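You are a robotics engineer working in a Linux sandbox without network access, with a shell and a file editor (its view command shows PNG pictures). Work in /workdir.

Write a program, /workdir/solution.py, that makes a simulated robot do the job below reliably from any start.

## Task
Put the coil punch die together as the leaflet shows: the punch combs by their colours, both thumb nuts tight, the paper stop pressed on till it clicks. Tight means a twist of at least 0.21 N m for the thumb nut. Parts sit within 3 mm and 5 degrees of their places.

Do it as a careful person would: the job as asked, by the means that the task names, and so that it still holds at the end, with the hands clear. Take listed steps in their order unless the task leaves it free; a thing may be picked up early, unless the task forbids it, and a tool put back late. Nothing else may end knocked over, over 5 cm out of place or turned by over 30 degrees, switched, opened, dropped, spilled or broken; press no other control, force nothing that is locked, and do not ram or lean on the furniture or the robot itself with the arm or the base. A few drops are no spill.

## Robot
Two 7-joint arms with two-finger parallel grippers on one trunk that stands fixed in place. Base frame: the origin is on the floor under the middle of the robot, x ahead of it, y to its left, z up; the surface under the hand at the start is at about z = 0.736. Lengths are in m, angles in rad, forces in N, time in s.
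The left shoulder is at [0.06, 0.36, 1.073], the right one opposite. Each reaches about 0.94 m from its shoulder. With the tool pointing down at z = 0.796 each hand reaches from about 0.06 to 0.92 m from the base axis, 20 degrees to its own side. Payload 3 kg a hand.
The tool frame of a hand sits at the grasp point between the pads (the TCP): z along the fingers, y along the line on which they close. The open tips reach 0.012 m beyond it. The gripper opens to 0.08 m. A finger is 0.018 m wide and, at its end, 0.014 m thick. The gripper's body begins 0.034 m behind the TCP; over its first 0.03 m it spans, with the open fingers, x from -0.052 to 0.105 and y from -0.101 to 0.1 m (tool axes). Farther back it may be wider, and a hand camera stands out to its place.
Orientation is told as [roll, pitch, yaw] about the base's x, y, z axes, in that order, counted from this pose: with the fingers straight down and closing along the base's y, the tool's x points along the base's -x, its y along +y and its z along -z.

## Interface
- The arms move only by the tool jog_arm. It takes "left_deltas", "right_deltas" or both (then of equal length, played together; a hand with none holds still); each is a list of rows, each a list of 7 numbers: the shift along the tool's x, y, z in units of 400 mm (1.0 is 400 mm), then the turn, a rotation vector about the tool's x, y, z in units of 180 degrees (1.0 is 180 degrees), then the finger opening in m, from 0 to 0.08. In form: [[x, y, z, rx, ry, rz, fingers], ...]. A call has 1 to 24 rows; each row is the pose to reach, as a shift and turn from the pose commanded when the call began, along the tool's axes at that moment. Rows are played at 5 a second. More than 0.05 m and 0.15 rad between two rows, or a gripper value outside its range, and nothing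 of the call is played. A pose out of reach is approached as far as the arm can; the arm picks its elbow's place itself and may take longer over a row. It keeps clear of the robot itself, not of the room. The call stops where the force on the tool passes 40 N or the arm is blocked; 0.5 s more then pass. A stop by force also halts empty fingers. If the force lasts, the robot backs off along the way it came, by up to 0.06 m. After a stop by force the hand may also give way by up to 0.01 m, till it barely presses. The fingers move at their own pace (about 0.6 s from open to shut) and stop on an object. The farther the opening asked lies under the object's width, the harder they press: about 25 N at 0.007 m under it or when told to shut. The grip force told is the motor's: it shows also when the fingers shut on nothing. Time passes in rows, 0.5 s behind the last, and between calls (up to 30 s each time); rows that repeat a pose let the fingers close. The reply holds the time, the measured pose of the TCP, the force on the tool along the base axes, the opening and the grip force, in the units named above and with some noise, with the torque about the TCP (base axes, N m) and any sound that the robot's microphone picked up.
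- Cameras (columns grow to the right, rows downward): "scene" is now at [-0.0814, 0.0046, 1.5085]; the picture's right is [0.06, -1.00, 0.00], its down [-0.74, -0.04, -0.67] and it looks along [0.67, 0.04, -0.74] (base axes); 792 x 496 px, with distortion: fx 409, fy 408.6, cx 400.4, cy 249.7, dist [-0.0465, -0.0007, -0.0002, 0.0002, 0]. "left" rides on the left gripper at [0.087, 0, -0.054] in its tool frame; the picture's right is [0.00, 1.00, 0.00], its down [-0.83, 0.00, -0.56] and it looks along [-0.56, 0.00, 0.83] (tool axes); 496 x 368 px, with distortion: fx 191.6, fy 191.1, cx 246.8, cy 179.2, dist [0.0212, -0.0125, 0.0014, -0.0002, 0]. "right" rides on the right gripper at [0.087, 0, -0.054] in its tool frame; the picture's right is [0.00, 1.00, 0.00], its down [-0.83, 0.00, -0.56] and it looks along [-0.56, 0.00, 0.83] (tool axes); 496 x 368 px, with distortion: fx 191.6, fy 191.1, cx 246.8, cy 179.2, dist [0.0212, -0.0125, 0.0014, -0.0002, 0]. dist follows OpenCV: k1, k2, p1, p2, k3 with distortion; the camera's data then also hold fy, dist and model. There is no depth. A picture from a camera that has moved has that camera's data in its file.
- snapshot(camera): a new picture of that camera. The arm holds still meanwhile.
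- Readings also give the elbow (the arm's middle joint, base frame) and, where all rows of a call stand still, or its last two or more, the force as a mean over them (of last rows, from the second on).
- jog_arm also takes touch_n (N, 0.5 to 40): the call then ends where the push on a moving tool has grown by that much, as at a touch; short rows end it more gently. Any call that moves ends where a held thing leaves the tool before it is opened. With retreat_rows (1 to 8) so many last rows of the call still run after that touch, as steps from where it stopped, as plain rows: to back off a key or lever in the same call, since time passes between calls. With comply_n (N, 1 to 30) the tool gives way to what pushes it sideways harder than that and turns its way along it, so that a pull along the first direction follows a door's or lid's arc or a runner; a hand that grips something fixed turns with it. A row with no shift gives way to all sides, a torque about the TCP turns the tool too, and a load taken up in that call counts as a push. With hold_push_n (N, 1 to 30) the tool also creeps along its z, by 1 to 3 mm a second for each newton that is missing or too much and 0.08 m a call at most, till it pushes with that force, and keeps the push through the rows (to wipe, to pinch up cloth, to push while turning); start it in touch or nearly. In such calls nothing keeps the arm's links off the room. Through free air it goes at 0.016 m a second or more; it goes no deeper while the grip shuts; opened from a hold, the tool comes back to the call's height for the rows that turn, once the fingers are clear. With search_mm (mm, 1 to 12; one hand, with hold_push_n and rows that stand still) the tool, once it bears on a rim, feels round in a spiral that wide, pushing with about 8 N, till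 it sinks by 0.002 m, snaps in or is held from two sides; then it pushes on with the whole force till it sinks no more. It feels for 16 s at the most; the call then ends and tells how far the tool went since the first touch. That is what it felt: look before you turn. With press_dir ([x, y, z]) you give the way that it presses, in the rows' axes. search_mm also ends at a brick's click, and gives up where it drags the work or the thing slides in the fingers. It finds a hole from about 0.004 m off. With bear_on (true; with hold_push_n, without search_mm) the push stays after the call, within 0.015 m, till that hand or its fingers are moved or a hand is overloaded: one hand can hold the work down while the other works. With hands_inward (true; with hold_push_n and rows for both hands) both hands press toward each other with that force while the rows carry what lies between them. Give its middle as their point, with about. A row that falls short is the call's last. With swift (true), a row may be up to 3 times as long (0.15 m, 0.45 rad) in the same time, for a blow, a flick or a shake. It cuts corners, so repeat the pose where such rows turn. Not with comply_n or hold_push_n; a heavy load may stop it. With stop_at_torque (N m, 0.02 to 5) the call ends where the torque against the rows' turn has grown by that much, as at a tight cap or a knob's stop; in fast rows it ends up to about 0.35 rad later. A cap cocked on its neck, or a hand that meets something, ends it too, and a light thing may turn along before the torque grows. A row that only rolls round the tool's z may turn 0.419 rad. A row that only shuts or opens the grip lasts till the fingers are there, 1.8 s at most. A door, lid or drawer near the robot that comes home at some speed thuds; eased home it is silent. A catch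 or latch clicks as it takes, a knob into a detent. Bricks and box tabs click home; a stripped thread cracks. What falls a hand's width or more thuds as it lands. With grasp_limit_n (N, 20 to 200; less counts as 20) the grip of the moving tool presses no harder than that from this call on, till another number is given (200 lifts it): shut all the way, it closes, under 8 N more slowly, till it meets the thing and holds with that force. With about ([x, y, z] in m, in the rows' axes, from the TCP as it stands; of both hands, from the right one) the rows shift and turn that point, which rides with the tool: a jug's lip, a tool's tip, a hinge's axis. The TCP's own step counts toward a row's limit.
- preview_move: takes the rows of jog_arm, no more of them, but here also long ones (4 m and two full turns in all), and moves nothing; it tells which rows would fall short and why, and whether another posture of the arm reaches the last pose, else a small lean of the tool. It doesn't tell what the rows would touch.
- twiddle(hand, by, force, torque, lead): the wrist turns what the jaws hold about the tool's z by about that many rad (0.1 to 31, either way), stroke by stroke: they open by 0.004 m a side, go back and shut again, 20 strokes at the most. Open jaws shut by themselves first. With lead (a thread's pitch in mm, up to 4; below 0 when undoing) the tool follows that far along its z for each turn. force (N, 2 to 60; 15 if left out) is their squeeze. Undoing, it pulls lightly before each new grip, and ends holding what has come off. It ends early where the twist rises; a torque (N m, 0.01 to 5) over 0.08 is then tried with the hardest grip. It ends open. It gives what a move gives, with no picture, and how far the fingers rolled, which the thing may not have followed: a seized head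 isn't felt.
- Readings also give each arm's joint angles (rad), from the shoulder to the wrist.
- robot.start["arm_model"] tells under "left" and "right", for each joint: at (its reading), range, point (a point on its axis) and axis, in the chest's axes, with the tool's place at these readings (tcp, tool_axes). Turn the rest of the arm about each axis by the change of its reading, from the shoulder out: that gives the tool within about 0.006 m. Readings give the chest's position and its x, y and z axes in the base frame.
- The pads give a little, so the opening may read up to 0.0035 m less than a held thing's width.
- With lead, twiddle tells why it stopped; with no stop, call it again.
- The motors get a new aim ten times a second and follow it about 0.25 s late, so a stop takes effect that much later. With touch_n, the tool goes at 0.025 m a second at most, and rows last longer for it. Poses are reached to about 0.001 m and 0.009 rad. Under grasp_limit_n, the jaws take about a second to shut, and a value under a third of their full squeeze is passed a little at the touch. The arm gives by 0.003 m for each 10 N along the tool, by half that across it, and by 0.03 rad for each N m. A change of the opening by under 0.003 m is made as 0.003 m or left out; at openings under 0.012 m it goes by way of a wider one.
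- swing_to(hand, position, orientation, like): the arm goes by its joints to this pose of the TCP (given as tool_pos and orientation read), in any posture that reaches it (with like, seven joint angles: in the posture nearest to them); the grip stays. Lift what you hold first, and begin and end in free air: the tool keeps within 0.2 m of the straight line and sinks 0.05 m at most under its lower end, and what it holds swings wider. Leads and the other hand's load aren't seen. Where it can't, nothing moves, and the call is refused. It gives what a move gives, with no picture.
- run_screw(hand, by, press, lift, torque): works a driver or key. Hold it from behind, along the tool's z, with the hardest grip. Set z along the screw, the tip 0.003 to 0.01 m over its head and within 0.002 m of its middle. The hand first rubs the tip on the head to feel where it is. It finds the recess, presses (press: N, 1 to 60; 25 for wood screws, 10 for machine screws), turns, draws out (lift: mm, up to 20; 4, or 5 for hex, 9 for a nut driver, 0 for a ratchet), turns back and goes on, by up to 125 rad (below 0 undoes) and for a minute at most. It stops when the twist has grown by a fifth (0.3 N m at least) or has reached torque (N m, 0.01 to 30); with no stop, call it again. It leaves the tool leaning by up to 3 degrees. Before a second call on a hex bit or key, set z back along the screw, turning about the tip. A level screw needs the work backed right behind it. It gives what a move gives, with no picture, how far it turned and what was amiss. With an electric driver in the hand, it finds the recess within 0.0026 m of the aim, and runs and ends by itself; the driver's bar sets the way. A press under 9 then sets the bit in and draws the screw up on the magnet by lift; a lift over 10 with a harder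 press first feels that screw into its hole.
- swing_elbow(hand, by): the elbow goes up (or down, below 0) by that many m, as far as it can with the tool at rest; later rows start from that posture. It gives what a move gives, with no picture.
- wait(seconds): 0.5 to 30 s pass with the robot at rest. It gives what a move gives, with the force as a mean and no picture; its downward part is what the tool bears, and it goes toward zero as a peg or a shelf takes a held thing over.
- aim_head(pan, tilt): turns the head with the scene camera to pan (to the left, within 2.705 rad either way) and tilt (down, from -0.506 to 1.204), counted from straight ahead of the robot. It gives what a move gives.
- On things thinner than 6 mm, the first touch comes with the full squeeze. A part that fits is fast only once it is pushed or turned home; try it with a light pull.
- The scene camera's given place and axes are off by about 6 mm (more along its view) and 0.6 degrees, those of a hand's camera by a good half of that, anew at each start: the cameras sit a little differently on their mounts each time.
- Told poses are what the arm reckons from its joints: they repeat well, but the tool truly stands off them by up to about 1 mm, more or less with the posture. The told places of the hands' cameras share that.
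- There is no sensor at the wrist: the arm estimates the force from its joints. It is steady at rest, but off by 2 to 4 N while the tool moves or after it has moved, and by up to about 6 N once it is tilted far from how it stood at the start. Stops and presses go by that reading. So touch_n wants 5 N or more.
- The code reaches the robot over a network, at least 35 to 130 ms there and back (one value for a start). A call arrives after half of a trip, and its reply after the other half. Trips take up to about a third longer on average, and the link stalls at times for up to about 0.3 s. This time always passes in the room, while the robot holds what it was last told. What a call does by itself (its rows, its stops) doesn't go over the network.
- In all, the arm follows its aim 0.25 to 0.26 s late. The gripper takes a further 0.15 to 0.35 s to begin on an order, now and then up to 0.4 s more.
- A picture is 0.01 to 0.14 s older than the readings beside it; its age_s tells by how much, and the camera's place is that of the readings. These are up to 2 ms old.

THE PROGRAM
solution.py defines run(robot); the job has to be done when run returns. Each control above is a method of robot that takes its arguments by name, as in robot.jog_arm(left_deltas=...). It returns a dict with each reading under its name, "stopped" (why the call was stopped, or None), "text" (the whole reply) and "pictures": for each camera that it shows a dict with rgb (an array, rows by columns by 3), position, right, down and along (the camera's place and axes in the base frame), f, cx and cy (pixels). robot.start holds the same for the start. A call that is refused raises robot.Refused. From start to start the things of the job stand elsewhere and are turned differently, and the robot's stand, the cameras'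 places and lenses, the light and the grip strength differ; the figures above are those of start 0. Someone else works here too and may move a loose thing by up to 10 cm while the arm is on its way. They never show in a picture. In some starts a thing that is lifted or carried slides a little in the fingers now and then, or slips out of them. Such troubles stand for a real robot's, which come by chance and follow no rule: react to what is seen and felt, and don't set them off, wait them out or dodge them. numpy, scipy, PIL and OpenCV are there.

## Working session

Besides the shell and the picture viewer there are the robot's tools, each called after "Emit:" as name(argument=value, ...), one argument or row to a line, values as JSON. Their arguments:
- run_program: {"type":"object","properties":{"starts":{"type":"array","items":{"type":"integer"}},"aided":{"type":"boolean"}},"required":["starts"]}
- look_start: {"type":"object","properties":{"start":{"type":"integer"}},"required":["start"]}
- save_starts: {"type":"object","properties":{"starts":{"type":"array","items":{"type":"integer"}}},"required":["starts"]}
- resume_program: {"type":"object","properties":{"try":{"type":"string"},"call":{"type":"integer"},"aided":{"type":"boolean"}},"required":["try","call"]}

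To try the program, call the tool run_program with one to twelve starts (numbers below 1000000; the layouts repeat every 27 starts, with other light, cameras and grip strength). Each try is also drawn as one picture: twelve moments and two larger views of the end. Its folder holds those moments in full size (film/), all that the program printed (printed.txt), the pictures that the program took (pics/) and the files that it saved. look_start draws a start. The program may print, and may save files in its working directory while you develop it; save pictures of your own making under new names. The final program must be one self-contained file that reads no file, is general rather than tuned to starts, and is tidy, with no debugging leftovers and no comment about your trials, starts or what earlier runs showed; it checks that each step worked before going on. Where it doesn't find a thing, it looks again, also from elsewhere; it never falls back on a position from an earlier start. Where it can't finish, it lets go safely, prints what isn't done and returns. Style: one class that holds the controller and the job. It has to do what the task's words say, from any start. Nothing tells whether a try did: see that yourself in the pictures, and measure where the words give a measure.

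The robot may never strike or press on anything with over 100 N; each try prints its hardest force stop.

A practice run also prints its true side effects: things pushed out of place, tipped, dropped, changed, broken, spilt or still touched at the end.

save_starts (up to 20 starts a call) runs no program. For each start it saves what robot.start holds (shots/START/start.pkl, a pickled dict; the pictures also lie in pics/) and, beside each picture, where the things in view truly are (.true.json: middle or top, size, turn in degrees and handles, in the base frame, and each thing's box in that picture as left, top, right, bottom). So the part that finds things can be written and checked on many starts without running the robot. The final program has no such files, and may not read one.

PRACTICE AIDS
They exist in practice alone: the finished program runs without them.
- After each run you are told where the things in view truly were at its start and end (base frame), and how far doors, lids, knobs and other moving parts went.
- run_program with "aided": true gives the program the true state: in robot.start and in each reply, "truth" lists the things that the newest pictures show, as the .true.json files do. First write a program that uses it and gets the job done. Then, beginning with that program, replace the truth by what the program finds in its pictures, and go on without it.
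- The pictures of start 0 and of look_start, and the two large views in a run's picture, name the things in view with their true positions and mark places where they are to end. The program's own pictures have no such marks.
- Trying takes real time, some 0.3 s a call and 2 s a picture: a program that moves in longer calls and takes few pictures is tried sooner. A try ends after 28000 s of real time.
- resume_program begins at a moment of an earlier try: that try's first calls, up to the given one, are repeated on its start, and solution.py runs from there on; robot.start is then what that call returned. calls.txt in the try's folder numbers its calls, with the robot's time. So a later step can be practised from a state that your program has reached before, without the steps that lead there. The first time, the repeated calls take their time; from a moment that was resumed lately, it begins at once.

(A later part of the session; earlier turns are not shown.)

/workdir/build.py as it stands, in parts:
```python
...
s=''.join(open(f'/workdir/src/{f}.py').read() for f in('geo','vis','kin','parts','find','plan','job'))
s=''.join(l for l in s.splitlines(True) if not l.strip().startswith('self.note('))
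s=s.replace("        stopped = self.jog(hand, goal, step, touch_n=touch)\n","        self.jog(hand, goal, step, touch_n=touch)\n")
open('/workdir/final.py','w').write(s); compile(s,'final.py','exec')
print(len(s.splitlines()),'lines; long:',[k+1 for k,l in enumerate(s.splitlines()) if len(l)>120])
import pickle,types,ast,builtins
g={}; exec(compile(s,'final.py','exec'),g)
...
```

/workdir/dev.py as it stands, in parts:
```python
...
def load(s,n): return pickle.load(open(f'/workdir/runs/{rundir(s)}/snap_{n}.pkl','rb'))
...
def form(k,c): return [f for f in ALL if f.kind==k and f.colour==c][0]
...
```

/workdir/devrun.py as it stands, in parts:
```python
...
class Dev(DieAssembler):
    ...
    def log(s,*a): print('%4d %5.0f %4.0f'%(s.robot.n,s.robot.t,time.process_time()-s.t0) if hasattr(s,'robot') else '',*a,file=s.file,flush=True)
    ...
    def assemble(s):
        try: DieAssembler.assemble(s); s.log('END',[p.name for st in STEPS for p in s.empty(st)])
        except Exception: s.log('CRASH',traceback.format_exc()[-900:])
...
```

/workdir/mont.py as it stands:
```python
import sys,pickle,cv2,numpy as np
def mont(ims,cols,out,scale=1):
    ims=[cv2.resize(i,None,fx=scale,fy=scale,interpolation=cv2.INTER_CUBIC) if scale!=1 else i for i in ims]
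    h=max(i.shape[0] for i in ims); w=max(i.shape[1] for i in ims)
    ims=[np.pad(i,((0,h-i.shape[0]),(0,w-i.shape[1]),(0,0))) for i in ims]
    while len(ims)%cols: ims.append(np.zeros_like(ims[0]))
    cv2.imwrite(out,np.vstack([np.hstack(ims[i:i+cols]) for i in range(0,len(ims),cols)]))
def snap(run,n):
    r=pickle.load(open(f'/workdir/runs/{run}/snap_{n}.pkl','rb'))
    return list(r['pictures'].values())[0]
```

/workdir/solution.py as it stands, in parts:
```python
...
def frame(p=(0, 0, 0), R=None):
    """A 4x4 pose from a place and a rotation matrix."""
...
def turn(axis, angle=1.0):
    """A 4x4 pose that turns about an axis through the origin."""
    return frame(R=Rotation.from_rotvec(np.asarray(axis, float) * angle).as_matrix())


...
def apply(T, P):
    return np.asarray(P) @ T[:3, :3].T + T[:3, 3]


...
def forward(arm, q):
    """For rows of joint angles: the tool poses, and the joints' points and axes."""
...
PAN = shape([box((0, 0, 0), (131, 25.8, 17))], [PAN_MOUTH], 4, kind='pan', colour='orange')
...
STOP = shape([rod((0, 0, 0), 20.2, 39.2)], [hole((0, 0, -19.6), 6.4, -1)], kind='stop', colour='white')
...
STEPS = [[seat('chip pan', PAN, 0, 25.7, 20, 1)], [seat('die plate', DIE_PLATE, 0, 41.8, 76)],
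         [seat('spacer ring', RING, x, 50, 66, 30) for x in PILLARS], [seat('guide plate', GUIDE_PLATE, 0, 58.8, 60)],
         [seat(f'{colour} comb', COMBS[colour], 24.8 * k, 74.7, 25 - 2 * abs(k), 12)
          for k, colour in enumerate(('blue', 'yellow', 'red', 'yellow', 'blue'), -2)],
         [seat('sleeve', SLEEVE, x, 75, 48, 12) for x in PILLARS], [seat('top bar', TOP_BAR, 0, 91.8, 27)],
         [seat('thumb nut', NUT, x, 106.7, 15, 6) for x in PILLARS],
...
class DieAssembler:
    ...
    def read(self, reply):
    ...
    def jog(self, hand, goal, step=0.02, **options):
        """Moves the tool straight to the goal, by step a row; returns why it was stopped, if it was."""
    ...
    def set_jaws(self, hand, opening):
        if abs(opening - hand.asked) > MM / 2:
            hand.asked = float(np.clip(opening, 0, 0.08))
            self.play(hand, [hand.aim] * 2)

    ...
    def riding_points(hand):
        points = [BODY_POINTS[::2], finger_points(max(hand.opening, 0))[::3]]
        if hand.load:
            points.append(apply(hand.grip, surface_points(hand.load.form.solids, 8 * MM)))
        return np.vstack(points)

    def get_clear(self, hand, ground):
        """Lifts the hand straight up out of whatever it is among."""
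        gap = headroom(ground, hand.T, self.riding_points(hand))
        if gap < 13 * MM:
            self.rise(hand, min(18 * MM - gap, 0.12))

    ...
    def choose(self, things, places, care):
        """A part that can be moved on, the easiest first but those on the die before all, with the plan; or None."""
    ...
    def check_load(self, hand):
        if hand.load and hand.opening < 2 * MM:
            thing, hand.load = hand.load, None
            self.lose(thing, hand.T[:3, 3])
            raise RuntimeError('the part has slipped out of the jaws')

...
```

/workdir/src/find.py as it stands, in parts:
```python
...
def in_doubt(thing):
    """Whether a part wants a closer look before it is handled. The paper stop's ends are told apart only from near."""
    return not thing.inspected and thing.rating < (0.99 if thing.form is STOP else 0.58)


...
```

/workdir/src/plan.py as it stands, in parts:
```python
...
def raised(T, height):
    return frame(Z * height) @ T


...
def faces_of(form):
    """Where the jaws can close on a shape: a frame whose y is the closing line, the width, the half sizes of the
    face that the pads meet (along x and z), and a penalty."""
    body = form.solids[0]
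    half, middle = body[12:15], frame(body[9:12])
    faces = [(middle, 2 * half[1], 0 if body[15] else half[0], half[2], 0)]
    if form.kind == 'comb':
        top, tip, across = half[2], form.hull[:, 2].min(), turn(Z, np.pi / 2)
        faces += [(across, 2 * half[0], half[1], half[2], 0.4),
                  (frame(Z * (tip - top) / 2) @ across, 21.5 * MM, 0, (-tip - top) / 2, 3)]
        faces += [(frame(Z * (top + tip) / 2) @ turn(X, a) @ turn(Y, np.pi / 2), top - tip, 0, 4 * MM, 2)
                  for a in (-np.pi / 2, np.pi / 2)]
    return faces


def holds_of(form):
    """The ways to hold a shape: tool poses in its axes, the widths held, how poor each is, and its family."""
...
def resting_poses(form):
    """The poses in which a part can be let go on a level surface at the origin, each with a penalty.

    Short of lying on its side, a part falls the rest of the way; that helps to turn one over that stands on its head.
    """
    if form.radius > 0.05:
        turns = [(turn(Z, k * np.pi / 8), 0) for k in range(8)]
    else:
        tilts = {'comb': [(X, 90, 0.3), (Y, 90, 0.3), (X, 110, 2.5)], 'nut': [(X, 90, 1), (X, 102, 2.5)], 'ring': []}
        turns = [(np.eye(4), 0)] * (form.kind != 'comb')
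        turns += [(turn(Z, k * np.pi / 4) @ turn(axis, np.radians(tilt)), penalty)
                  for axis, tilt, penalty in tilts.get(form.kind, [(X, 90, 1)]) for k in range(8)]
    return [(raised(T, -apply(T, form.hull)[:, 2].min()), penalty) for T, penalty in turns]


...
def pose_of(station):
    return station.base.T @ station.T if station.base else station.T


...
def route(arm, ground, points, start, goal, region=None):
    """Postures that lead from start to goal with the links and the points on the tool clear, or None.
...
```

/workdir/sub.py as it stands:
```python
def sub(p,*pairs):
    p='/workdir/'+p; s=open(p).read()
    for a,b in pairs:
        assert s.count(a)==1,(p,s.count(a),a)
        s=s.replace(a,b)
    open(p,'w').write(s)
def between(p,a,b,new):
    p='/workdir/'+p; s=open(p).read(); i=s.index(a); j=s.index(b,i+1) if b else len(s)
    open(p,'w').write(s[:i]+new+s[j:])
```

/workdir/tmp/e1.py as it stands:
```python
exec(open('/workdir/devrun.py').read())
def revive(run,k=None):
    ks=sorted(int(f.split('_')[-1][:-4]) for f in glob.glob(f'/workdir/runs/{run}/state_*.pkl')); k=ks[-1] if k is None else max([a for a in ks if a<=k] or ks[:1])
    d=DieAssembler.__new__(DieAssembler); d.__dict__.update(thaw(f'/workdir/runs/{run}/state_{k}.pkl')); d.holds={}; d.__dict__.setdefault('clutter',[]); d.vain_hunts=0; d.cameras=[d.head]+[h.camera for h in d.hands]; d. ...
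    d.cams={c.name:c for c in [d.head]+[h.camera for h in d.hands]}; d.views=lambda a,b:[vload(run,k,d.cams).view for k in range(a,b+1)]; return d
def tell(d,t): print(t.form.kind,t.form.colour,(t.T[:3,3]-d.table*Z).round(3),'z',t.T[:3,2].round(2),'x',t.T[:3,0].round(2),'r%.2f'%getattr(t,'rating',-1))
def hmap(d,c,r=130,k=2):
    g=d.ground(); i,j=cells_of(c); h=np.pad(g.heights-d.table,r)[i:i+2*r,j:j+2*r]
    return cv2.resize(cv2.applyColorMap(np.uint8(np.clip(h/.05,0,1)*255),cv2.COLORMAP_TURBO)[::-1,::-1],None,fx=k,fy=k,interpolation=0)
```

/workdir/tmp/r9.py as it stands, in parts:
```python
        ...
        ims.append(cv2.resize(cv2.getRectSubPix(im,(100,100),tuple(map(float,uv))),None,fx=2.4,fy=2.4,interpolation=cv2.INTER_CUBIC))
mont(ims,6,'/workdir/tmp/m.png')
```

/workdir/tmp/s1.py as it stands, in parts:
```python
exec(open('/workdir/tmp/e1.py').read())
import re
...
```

Emit:
run_program(
  starts=[172,173,174,175,176,177,178,182],
)

```text
start 172: the program ran to its end; ended at 2181 s after 1111 calls; force stops 0; side effects: none; picture: runs/032_start172/film.png
truly, at the start (base frame, m): die shoe middle [0.649, 0.106, 0.798], turned 117.0 degrees; chip pan middle [0.472, 0.012, 0.751], turned -47.0 degrees; die plate middle [0.507, 0.384, 0.769], turned -84.0 degrees; guide plate middle [0.443, 0.283, 0.748], turned 89.0 degrees; top bar middle [0.736, 0.431, 0.755], turned 38.0 degrees; punch comb middle [0.802, -0.054, 0.762], turned -67.0 degrees; punch comb middle [0.788, -0.143, 0.763], turned 27.0 degrees; punch comb middle [0.803, -0.3, 0.764], turned -141.0 degrees; punch comb middle [0.83, -0.249, 0.763], turned 54.0 degrees; punch comb middle [0.759, -0.101, 0.762], turned -101.0 degrees; spacer ring middle [0.586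, -0.087, 0.755], turned -94.0 degrees; pillar sleeve middle [0.769, 0.191, 0.752], turned -67.0 degrees; spacer ring middle [0.659, -0.155, 0.755], turned -82.0 degrees; pillar sleeve middle [0.761, -0.198, 0.762], turned -179.0 degrees; thumb nut middle [0.663, -0.231, 0.761], turned -77.0 degrees; thumb nut middle [0.68, -0.323, 0.751], turned -4.0 degrees
truly, at the end (base frame, m): die shoe middle [0.648, 0.106, 0.798], turned 118.0 degrees; chip pan middle [0.637, 0.101, 0.767], turned -62.0 degrees; die plate middle [0.637, 0.101, 0.783], turned -62.0 degrees; guide plate middle [0.637, 0.101, 0.8], turned 118.0 degrees; top bar middle [0.637, 0.101, 0.833], turned -62.0 degrees; punch comb middle [0.613, 0.145, 0.805], turned -62.0 degrees; punch comb middle [0.648, 0.079, 0.804], turned 118.0 degrees; punch comb middle [0.637, 0.101, 0.803], turned -62.0 degrees; punch comb middle [0.625, 0.123, 0.804], turned -62.0 degrees; punch comb middle [0.66, 0.057, 0.805], turned 118.0 degrees; pillar sleeve middle [0.598, 0.176, 0.816], turned -109.0 degrees; pillar sleeve middle [0.677, 0.026, 0.816], turned -119.0 degrees; thumb nut middle [0.597, 0.176, 0.848], turned -90.0 degrees; thumb nut middle [0.677, 0.026, 0.848], turned -19.0 degrees; paper stop middle [0.709, 0.057, 0.778], turned -10.0 degrees; binding disc middle [0.505, 0.682, 0.768], turned -84.0 degrees
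Setback with the comb: the part has slipped out of the jaws
Setback with the comb: the part is not where it was
Setback with the comb: the part is not where it was
Setback with the comb: the part is not where it was
Setback with the comb: the part has slipped out of the jaws
The thumb nut stood a twist of 0.40 N m.
The thumb nut stood a twist of 0.35 N m.
Setback with the stop: the part is not where it was
The die is put together.

start 173: the program ran to its end; ended at 1549 s after 820 calls; force stops 0; side effects: none; picture: runs/032_start173/film.png
truly, at the start (base frame, m): die shoe middle [0.658, 0.111, 0.787], turned -86.0 degrees; chip pan middle [0.516, 0.169, 0.74], turned 80.0 degrees; die plate middle [0.5, 0.401, 0.758], turned -85.0 degrees; guide plate middle [0.579, 0.408, 0.759], turned -85.0 degrees; top bar middle [0.652, 0.419, 0.759], turned -81.0 degrees; punch comb middle [0.751, 0.031, 0.751], turned -148.0 degrees; punch comb middle [0.784, -0.136, 0.752], turned 140.0 degrees; punch comb middle [0.671, -0.222, 0.749], turned 72.0 degrees; punch comb middle [0.689, -0.165, 0.767], turned 144.0 degrees; punch comb middle [0.795, -0.088, 0.751], turned -5.0 degrees; spacer ring middle [0.532, -0.07, 0.751], turned -84.0 degrees; pillar sleeve middle [0.826, -0.205, 0.741], turned -175.0 degrees; spacer ring middle [0.673, -0.067, 0.744], turned -68.0 degrees; pillar sleeve middle [0.414, 0.095, 0.741], turned -20.0 degrees; thumb nut middle [0.67, -0.118, 0.75], turned -90.0 degrees; thumb nut middle [0.567, -0.147, 0.75], turned -68.0 degrees
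truly, at the end (base frame, m): die shoe middle [0.657, 0.111, 0.787], turned -86.0 degrees; chip pan middle [0.67, 0.112, 0.756], turned 94.0 degrees; die plate middle [0.669, 0.112, 0.772], turned -86.0 degrees; guide plate middle [0.669, 0.112, 0.789], turned -86.0 degrees; top bar middle [0.669, 0.112, 0.822], turned -86.0 degrees; punch comb middle [0.666, 0.162, 0.794], turned 94.0 degrees; punch comb middle [0.671, 0.087, 0.793], turned 94.0 degrees; punch comb middle [0.669, 0.112, 0.792], turned 94.0 degrees; punch comb middle [0.667, 0.137, 0.793], turned 94.0 degrees; punch comb middle [0.672, 0.063, 0.794], turned 94.0 degrees; pillar sleeve middle [0.675, 0.027, 0.805], turned -153.0 degrees; pillar sleeve middle [0.663, 0.197, 0.805], turned -60.0 degrees; thumb nut middle [0.664, 0.197, 0.836], turned -11.0 degrees; thumb nut middle [0.675, 0.027, 0.837], turned -122.0 degrees; paper stop middle [0.622, 0.181, 0.767], turned -147.0 degrees; binding disc middle [0.503, 0.698, 0.757], turned -85.0 degrees
The thumb nut stood a twist of 0.39 N m.
The thumb nut stood a twist of 0.45 N m.
The die is put together.

start 174: the program ran to its end; ended at 1687 s after 906 calls; force stops 0; side effects: none; picture: runs/032_start174/film.png
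truly, at the start (base frame, m): die shoe middle [0.631, 0.236, 0.804], turned -159.0 degrees; chip pan middle [0.448, 0.131, 0.756], turned -106.0 degrees; die plate middle [0.516, 0.481, 0.774], turned -84.0 degrees; guide plate middle [0.607, 0.492, 0.775], turned -83.0 degrees; top bar middle [0.731, 0.573, 0.76], turned 84.0 degrees; punch comb middle [0.781, 0.072, 0.755], turned 104.0 degrees; punch comb middle [0.588, -0.038, 0.765], turned -174.0 degrees; punch comb middle [0.698, -0.209, 0.758], turned -25.0 degrees; punch comb middle [0.804, -0.112, 0.769], turned 88.0 degrees; punch comb middle [0.75, -0.019, 0.778], turned -84.0 degrees; spacer ring middle [0.674, 0.021, 0.76], turned -52.0 degrees; pillar sleeve middle [0.501, -0.132, 0.758], turned 106.0 degrees; spacer ring middle [0.626, 0.016, 0.765], turned -78.0 degrees; pillar sleeve middle [0.577, 0.119, 0.758], turned 95.0 degrees; thumb nut middle [0.605, -0.104, 0.766], turned 67.0 degrees; thumb nut middle [0.698, -0.15, 0.766], turned -86.0 degrees
truly, at the end (base frame, m): die shoe middle [0.631, 0.236, 0.804], turned -159.0 degrees; die plate middle [0.635, 0.224, 0.788], turned 21.0 degrees; guide plate middle [0.635, 0.224, 0.805], turned 21.0 degrees; top bar middle [0.635, 0.224, 0.838], turned -159.0 degrees; pillar sleeve middle [0.555, 0.194, 0.822], turned 144.0 degrees; thumb nut middle [0.714, 0.255, 0.853], turned 88.0 degrees; thumb nut middle [0.556, 0.194, 0.853], turned -69.0 degrees; paper stop middle [0.687, 0.291, 0.783], turned 96.0 degrees; binding disc middle [0.513, 0.778, 0.774], turned -84.0 degrees; binding disc middle [0.507, 0.824, 0.774], turned -84.0 degrees; binding disc middle [0.502, 0.87, 0.774], turned -84.0 degrees
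Setback with the comb: the part has slipped out of the jaws
Setback with the sleeve: the part has slipped out of the jaws
Setback with the sleeve: the part is not where it was
The thumb nut stood a twist of 0.42 N m.
The thumb nut stood a twist of 0.45 N m.
The die is put together.

start 175: the program ran to its end; ended at 1698 s after 916 calls; force stops 0; side effects: none; picture: runs/032_start175/film.png
truly, at the start (base frame, m): die shoe middle [0.654, 0.089, 0.795], turned 18.0 degrees; chip pan middle [0.472, 0.144, 0.748], turned -130.0 degrees; die plate middle [0.589, 0.33, 0.766], turned -96.0 degrees; guide plate middle [0.668, 0.321, 0.767], turned -96.0 degrees; top bar middle [0.748, 0.313, 0.767], turned -96.0 degrees; punch comb middle [0.64, -0.099, 0.759], turned -88.0 degrees; punch comb middle [0.641, -0.262, 0.757], turned -118.0 degrees; punch comb middle [0.697, -0.4, 0.761], turned 23.0 degrees; punch comb middle [0.736, -0.323, 0.76], turned -90.0 degrees; punch comb middle [0.659, -0.169, 0.757], turned -179.0 degrees; spacer ring middle [0.559, -0.165, 0.752], turned -111.0 degrees; pillar sleeve middle [0.494, -0.379, 0.749], turned 173.0 degrees; spacer ring middle [0.563, -0.215, 0.752], turned -105.0 degrees; pillar sleeve middle [0.648, -0.333, 0.759], turned -77.0 degrees; thumb nut middle [0.518, -0.288, 0.758], turned -99.0 degrees; thumb nut middle [0.577, -0.269, 0.758], turned -51.0 degrees
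truly, at the end (base frame, m): die shoe middle [0.653, 0.089, 0.795], turned 18.0 degrees; die plate middle [0.65, 0.1, 0.78], turned 18.0 degrees; guide plate middle [0.65, 0.1, 0.796], turned -162.0 degrees; top bar middle [0.65, 0.1, 0.829], turned -162.0 degrees; pillar sleeve middle [0.569, 0.074, 0.813], turned -12.0 degrees; thumb nut middle [0.569, 0.074, 0.844], turned -104.0 degrees; thumb nut middle [0.73, 0.127, 0.844], turned -73.0 degrees; paper stop middle [0.594, 0.037, 0.775], turned -57.0 degrees; binding disc middle [0.651, 0.621, 0.765], turned -96.0 degrees
Setback with the plate: the part does not go home
Setback with the comb: the part has slipped out of the jaws
The thumb nut stood a twist of 0.46 N m.
The thumb nut stood a twist of 0.47 N m.
The die is put together.

start 176: the program ran to its end; ended at 1593 s after 885 calls; force stops 0; side effects: none; picture: runs/032_start176/film.png
truly, at the start (base frame, m): die shoe middle [0.64, 0.142, 0.804], turned -102.0 degrees; chip pan middle [0.495, 0.189, 0.756], turned -84.0 degrees; die plate middle [0.604, 0.396, 0.774], turned -96.0 degrees; guide plate middle [0.664, 0.392, 0.775], turned -93.0 degrees; top bar middle [0.763, 0.379, 0.775], turned -96.0 degrees; punch comb middle [0.691, -0.051, 0.765], turned -36.0 degrees; punch comb middle [0.778, -0.208, 0.769], turned 6.0 degrees; punch comb middle [0.578, -0.351, 0.755], turned 147.0 degrees; punch comb middle [0.798, -0.25, 0.769], turned -106.0 degrees; punch comb middle [0.762, -0.093, 0.76], turned -3.0 degrees; spacer ring middle [0.681, -0.123, 0.76], turned -118.0 degrees; pillar sleeve middle [0.416, -0.081, 0.758], turned 38.0 degrees; spacer ring middle [0.664, -0.195, 0.76], turned -99.0 degrees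; pillar sleeve middle [0.733, 0.019, 0.758], turned 26.0 degrees; thumb nut middle [0.578, -0.115, 0.766], turned -177.0 degrees; thumb nut middle [0.548, -0.307, 0.761], turned -74.0 degrees
truly, at the end (base frame, m): die shoe middle [0.64, 0.142, 0.804], turned -102.0 degrees; chip pan middle [0.652, 0.14, 0.772], turned -102.0 degrees; die plate middle [0.652, 0.14, 0.788], turned -102.0 degrees; guide plate middle [0.652, 0.139, 0.805], turned -102.0 degrees; top bar middle [0.652, 0.139, 0.838], turned -102.0 degrees; punch comb middle [0.642, 0.091, 0.811], turned 79.0 degrees; punch comb middle [0.657, 0.164, 0.81], turned 78.0 degrees; punch comb middle [0.651, 0.14, 0.809], turned 78.0 degrees; punch comb middle [0.647, 0.115, 0.81], turned -102.0 degrees; punch comb middle [0.662, 0.188, 0.811], turned -102.0 degrees; pillar sleeve middle [0.635, 0.056, 0.822], turned 23.0 degrees; pillar sleeve middle [0.669, 0.223, 0.822], turned 32.0 degrees; thumb nut middle [0.669, 0.222, 0.853], turned -162.0 degrees; thumb nut middle [0.634, 0.056, 0.853], turned 50.0 degrees; paper stop middle [0.624, 0.219, 0.784], turned 10.0 degrees
The thumb nut stood a twist of 0.42 N m.
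The thumb nut stood a twist of 0.40 N m.
The die is put together.

start 177: the program ran to its end; ended at 1486 s after 794 calls; force stops 0; side effects: none; picture: runs/032_start177/film.png
truly, at the start (base frame, m): die shoe middle [0.678, 0.155, 0.787], turned 6.0 degrees; chip pan middle [0.525, 0.312, 0.74], turned 131.0 degrees; die plate middle [0.564, 0.502, 0.758], turned -86.0 degrees; guide plate middle [0.8, 0.349, 0.737], turned 94.0 degrees; top bar middle [0.678, 0.333, 0.742], turned 72.0 degrees; punch comb middle [0.783, 0.077, 0.749], turned -83.0 degrees; punch comb middle [0.755, -0.051, 0.767], turned -86.0 degrees; punch comb middle [0.819, -0.188, 0.753], turned 46.0 degrees; punch comb middle [0.818, -0.118, 0.752], turned 173.0 degrees; punch comb middle [0.832, -0.026, 0.751], turned -31.0 degrees; spacer ring middle [0.716, 0.012, 0.744], turned -81.0 degrees; pillar sleeve middle [0.496, 0.088, 0.741], turned -18.0 degrees; spacer ring middle [0.628, -0.002, 0.744], turned -96.0 degrees; pillar sleeve middle [0.571, 0.005, 0.751], turned -150.0 degrees; thumb nut middle [0.719, -0.114, 0.75], turned -40.0 degrees; thumb nut middle [0.735, -0.205, 0.74], turned -47.0 degrees
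truly, at the end (base frame, m): die shoe middle [0.678, 0.155, 0.787], turned 6.0 degrees; chip pan middle [0.677, 0.167, 0.756], turned -174.0 degrees; die plate middle [0.676, 0.167, 0.772], turned 6.0 degrees; guide plate middle [0.676, 0.167, 0.788], turned 6.0 degrees; top bar middle [0.677, 0.167, 0.821], turned -174.0 degrees; thumb nut middle [0.761, 0.176, 0.836], turned -106.0 degrees; thumb nut middle [0.592, 0.158, 0.836], turned -75.0 degrees; paper stop middle [0.609, 0.117, 0.767], turned -84.0 degrees; binding disc middle [0.574, 0.8, 0.757], turned -86.0 degrees
Setback with the sleeve: the jaws did not close on the part
The thumb nut stood a twist of 0.65 N m.
The thumb nut stood a twist of 0.57 N m.
The die is put together.

start 178: the program ran to its end; ended at 1674 s after 918 calls; force stops 0; side effects: none; picture: runs/032_start178/film.png
truly, at the start (base frame, m): die shoe middle [0.633, 0.188, 0.791], turned -59.0 degrees; chip pan middle [0.454, 0.202, 0.743], turned 58.0 degrees; die plate middle [0.527, 0.456, 0.761], turned -94.0 degrees; guide plate middle [0.607, 0.45, 0.762], turned -94.0 degrees; top bar middle [0.772, 0.492, 0.747], turned -146.0 degrees; punch comb middle [0.712, 0.028, 0.755], turned -51.0 degrees; punch comb middle [0.614, -0.063, 0.752], turned 2.0 degrees; punch comb middle [0.627, -0.262, 0.757], turned -64.0 degrees; punch comb middle [0.712, -0.164, 0.756], turned -55.0 degrees; punch comb middle [0.681, -0.095, 0.752], turned -164.0 degrees; spacer ring middle [0.57, -0.017, 0.757], turned -94.0 degrees; pillar sleeve middle [0.486, 0.077, 0.745], turned -25.0 degrees; spacer ring middle [0.47, -0.078, 0.752], turned -102.0 degrees; pillar sleeve middle [0.382, -0.047, 0.745],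 turned -18.0 degrees; thumb nut middle [0.475, -0.161, 0.753], turned -87.0 degrees; thumb nut middle [0.616, -0.145, 0.753], turned 3.0 degrees
truly, at the end (base frame, m): die shoe middle [0.632, 0.188, 0.791], turned -59.0 degrees; chip pan middle [0.642, 0.194, 0.759], turned -59.0 degrees; die plate middle [0.642, 0.194, 0.775], turned -59.0 degrees; guide plate middle [0.643, 0.194, 0.792], turned -59.0 degrees; top bar middle [0.643, 0.194, 0.825], turned 121.0 degrees; punch comb middle [0.617, 0.237, 0.798], turned -60.0 degrees; punch comb middle [0.63, 0.215, 0.797], turned 121.0 degrees; punch comb middle [0.642, 0.194, 0.796], turned -59.0 degrees; punch comb middle [0.655, 0.173, 0.797], turned -59.0 degrees; punch comb middle [0.668, 0.151, 0.798], turned 120.0 degrees; spacer ring middle [0.599, 0.268, 0.783], turned -107.0 degrees; pillar sleeve middle [0.6, 0.268, 0.809], turned 2.0 degrees; pillar sleeve middle [0.687, 0.121, 0.809], turned 14.0 degrees; thumb nut middle [0.599, 0.267, 0.84], turned -73.0 degrees; thumb nut middle [0.686, 0.121, 0.84], turned 77.0 degrees; paper stop middle [0.569, 0.235, 0.77], turned -180.0 degrees
The thumb nut stood a twist of 0.49 N m.
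The thumb nut stood a twist of 0.49 N m.
Setback with the stop: the part is not where it was
The die is put together.

start 182: the program ran to its end; ended at 1715 s after 891 calls; force stops 0; side effects: none; picture: runs/032_start182/film.png
truly, at the start (base frame, m): die shoe middle [0.693, 0.272, 0.806], turned -2.0 degrees; chip pan middle [0.598, 0.06, 0.758], turned 12.0 degrees; die plate middle [0.657, 0.487, 0.776], turned -88.0 degrees; guide plate middle [0.726, 0.46, 0.777], turned -90.0 degrees; top bar middle [0.806, 0.461, 0.777], turned -90.0 degrees; punch comb middle [0.796, 0.022, 0.767], turned -88.0 degrees; punch comb middle [0.895, -0.131, 0.771], turned -32.0 degrees; punch comb middle [0.804, -0.239, 0.772], turned -18.0 degrees; punch comb middle [0.872, -0.214, 0.771], turned 41.0 degrees; punch comb middle [0.765, -0.042, 0.767], turned 110.0 degrees; spacer ring middle [0.642, -0.028, 0.762], turned -115.0 degrees; pillar sleeve middle [0.601, 0.137, 0.76], turned -33.0 degrees; spacer ring middle [0.707, -0.045, 0.762], turned -94.0 degrees; pillar sleeve middle [0.738, 0.087, 0.76], turned 60.0 degrees; thumb nut middle [0.718, -0.184, 0.768], turned 84.0 degrees; thumb nut middle [0.724, -0.258, 0.764], turned 1.0 degrees
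truly, at the end (base frame, m): die shoe middle [0.693, 0.272, 0.806], turned -2.0 degrees; chip pan middle [0.694, 0.284, 0.774], turned -2.0 degrees; die plate middle [0.693, 0.284, 0.79], turned -2.0 degrees; guide plate middle [0.693, 0.284, 0.807], turned -2.0 degrees; top bar middle [0.693, 0.284, 0.84], turned -2.0 degrees; spacer ring middle [0.608, 0.286, 0.798], turned -98.0 degrees; pillar sleeve middle [0.608, 0.287, 0.824], turned -21.0 degrees; thumb nut middle [0.778, 0.281, 0.855], turned 74.0 degrees; thumb nut middle [0.608, 0.286, 0.855], turned 177.0 degrees; paper stop middle [0.619, 0.243, 0.785], turned -77.0 degrees
Setback with the comb: the part is not where it was
Setback with the comb: it found no way there; nothing moved
The thumb nut stood a twist of 0.51 N m.
The thumb nut stood a twist of 0.47 N m.
The die is put together.
```

```bash
cd /workdir && ls runs/032_start174/pics | tail -4 && cat > chk <<'E'
#!/usr/bin/env python
# usage: chk NNN ; for each try the late picture that shows the red comb best -> tmp/m.png
import sys,glob,cv2,numpy as np
sys.path.insert(0,'/workdir')
from mont import mont
ims=[]
for d in sorted(glob.glob('/workdir/runs/%s*'%sys.argv[1])):
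    best=None; F=sorted(glob.glob(d+'/pics/*.png')+glob.glob(d+'/pics/*.jpg'),key=lambda f:int(f.split('/')[-1].split('_')[0]))
    for k,f in enumerate(F[-int(sys.argv[2]) if len(sys.argv)>2 else -26:]):
        i=cv2.imread(f); h=cv2.cvtColor(i,cv2.COLOR_BGR2HSV); s=(h[...,1]>110)&(h[...,2]>50)
        red=s&((h[...,0]<5)|(h[...,0]>172)); blue=s&(abs(h[...,0]-114.)<9)
        m=cv2.blur(np.float32(red),(15,15))**.5*cv2.blur(np.float32(red),(61,61))*np.minimum(cv2.blur(np.float32(blue),(201,201)),.02)*(1+k/10)
        if 'scene' not in f and (best is None or m.max()>best[0]): best=(m.max(),f,i,np.unravel_index(m.argmax(),m.shape))
    _,f,i,(y,x)=best; y=np.clip(y,110,258); x=np.clip(x,170,326); c=np.ascontiguousarray(i[y-110:y+110,x-170:x+170][::-1,::-1])
    cv2.putText(c,d.split('start')[1]+' %d/%d'%(F.index(f)+1,len(F)),(2,14),0,.5,(0,255,255)); ims.append(c)
mont(ims,4,'/workdir/tmp/m.png')
E
chmod +x chk && ./chk 032
```

```text
958_left.json
958_left.png
966_left.json
966_left.png
```

View /workdir/tmp/m.png

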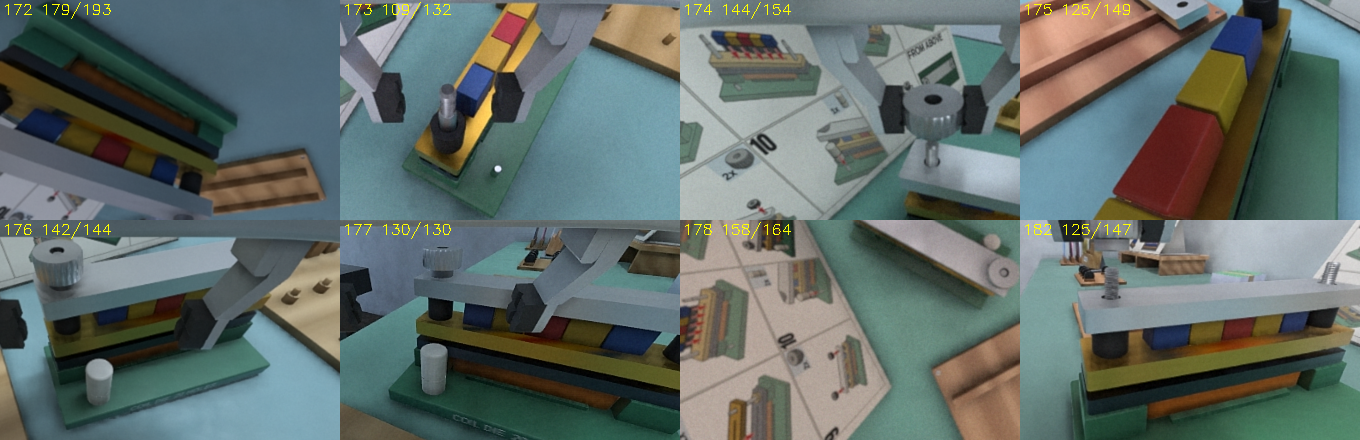

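```bash
cd /workdir && export OMP_NUM_THREADS=1 && cp solution.py old/final_032.py
python - <<'E'
from sub import *
sub('src/plan.py',
("""                  for a in (-np.pi / 2, np.pi / 2)]
    return faces
""","""                  for a in (-np.pi / 2, np.pi / 2)]
    if form.kind == 'pan':
        faces += [(turn(X, k * np.pi / 2), 2 * half[1 + k % 2], half[0], half[2 - k % 2], 0.5) for k in (1, 2, 3)]
    return faces
"""),
("""        turns = [(turn(Z, k * np.pi / 8), 0) for k in range(8)]
""","""        turns = [(turn(Z, k * np.pi / 8), 0) for k in range(8)]
        turns += [(turn(Z, k * np.pi / 4) @ turn(Y, np.pi / 2), 2) for k in range(8) if form.kind == 'pan']
"""),
("""that helps to turn one over that stands on its head.
""","""that helps to turn one over that stands on its head.
    The pan is turned over by way of standing it on an end.
"""))
sub('src/find.py',
("""Whether a part wants a closer look before it is handled. The paper stop's ends are told apart only from near.""","""Whether a part wants a closer look before it is handled. Which way up stop and pan are shows only from near."""),
("0.99 if thing.form is STOP else","0.99 if thing.form.kind in ('stop', 'pan') else"))
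exec(open('/workdir/tmp/e1.py').read())
for run in ('031_start136','031_start139','030_start108'):
  for roll in (0,np.pi/2,np.pi):
    d=revive(run,0); t=[t for t in d.loose if t.form is PAN][0]; t0=time.time()
    T=frame(t.T[:3,3])@turn(Z,np.arctan2(t.T[1,0],t.T[0,0]))@turn(X,roll); t.T=raised(T,d.table-apply(T,PAN.hull)[:,2].min()); line=''
    for _ in range(4):
        c=d.choose([t],STEPS[0],1.0) or d.choose([t],STEPS[0],.2)
        if not c: line+=' none'; break
        p=c[1]; line+=' | %s %s c%.1f w%.0f lean %.0f>%.0f'%(p.hand.name,'seat' if p.station.place else 'spot x%.0f'%p.station.T[2,0],p.cost,p.width*1000,*[np.degrees(np.arccos(min(1,-T[2,2])))*np.sign(T[2,0]) for T in(p.take,p.leave)])
        if p.station.place: break
        t.T=pose_of(p.station)
    print(run,round(roll,1),'%.0fs'%(time.time()-t0),line,flush=True)
E
cat > stress.py <<'E'
exec(open('/workdir/devrun.py').read())
class Stress(Dev):
    """lets parts fall on the way, to try the recovery"""
    P={'pan':.9,'plate':.5,'ring':.6,'comb':.25,'sleeve':.5,'nut':.5,'stop':.8}
    def __init__(s,robot):
        Dev.__init__(s,robot); s.dice=np.random.default_rng(int(os.getcwd().split('start')[-1].split('_')[0])); s.spent=getattr(s,'spent',set())
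    def follow(s,hand,T,q,ground):
        if hand.load and len(s.seated) not in s.spent:
            s.spent.add(len(s.seated)); kind=hand.load.form.kind
            if s.dice.random()<s.P[kind]:
                s.get_clear(hand,ground); pts=s.riding_points(hand)
                stops=route(hand.arm,ground,pts,hand.q,q,s.region) or route(hand.arm,ground,pts,hand.q,q)
                if stops:
                    Q=np.vstack([np.linspace(c,d,12) for c,d in zip([hand.q]+stops,stops)]); k=s.dice.integers(1,len(Q)); F=forward(hand.arm,Q)[0]
                    Dev.follow(s,hand,F[k],Q[k],ground)
                    if kind=='pan':
                        s.jog(hand,raised(hand.aim,.06)); s.jog(hand,hand.aim@turn(X,s.dice.choice([-.9,.9])))
                    s.log('DROPPED',kind,(hand.T[:3,3]-s.table*Z).round(3),'%d/%d'%(k,len(Q)))
                    s.set_jaws(hand,hand.width+.012); s.read(s.robot.wait(seconds=1)); s.set_jaws(hand,0); s.check_load(hand)
        Dev.follow(s,hand,T,q,ground)
def run(robot):
    import builtins; g=globals(); p=builtins.print; g['print']=lambda *a,**k: p(*a,**k) if k or not str(a[0]).startswith(('Setback','The thumb')) else None
    Stress(robot).assemble()
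E
sed -i "s/SETBACK|HUNT|/SETBACK|DROPPED|HUNT|/" sm; python build.py; cp stress.py solution.py; cat runs/02[2-8]*/log.txt runs/03[01]*/log.txt | grep -A1 "slipped out" | grep HUNT | awk '{print $5}' | sort | uniq -c
```

```text
031_start136 0 2s  | left seat c1.9 w26 lean 25>25
031_start136 1.6 21s  | right spot x-1 c1.6 w17 lean -25>65 | left spot x0 c1.2 w26 lean 60>-30 | left seat c1.9 w26 lean 25>25
031_start136 3.1 20s  | right spot x-1 c1.7 w26 lean -30>60 | right spot x0 c1.3 w26 lean 60>-30 | left seat c1.9 w26 lean 25>25
031_start139 0 2s  | left seat c1.8 w26 lean 15>15
031_start139 1.6 21s  | left spot x-1 c1.7 w17 lean -25>65 | right spot x0 c1.4 w26 lean 75>-15 | left seat c1.8 w26 lean 15>15
031_start139 3.1 21s  | left spot x-1 c1.9 w26 lean -25>65 | right spot x0 c1.3 w26 lean 75>-15 | left seat c1.8 w26 lean 15>15
030_start108 0 2s  | left seat c1.8 w26 lean 20>20
030_start108 1.6 20s  | left spot x-1 c1.5 w17 lean -25>65 | left spot x0 c1.2 w26 lean 75>-15 | left seat c1.8 w26 lean 20>20
030_start108 3.1 21s  | left spot x-1 c1.6 w26 lean -25>65 | right spot x0 c1.3 w26 lean 60>-30 | left seat c1.8 w26 lean 20>20
2320 lines; long: []
unknown attrs set()
unused []
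     12 comb
      7 nut
      2 plate
      1 ring
      2 stop
```

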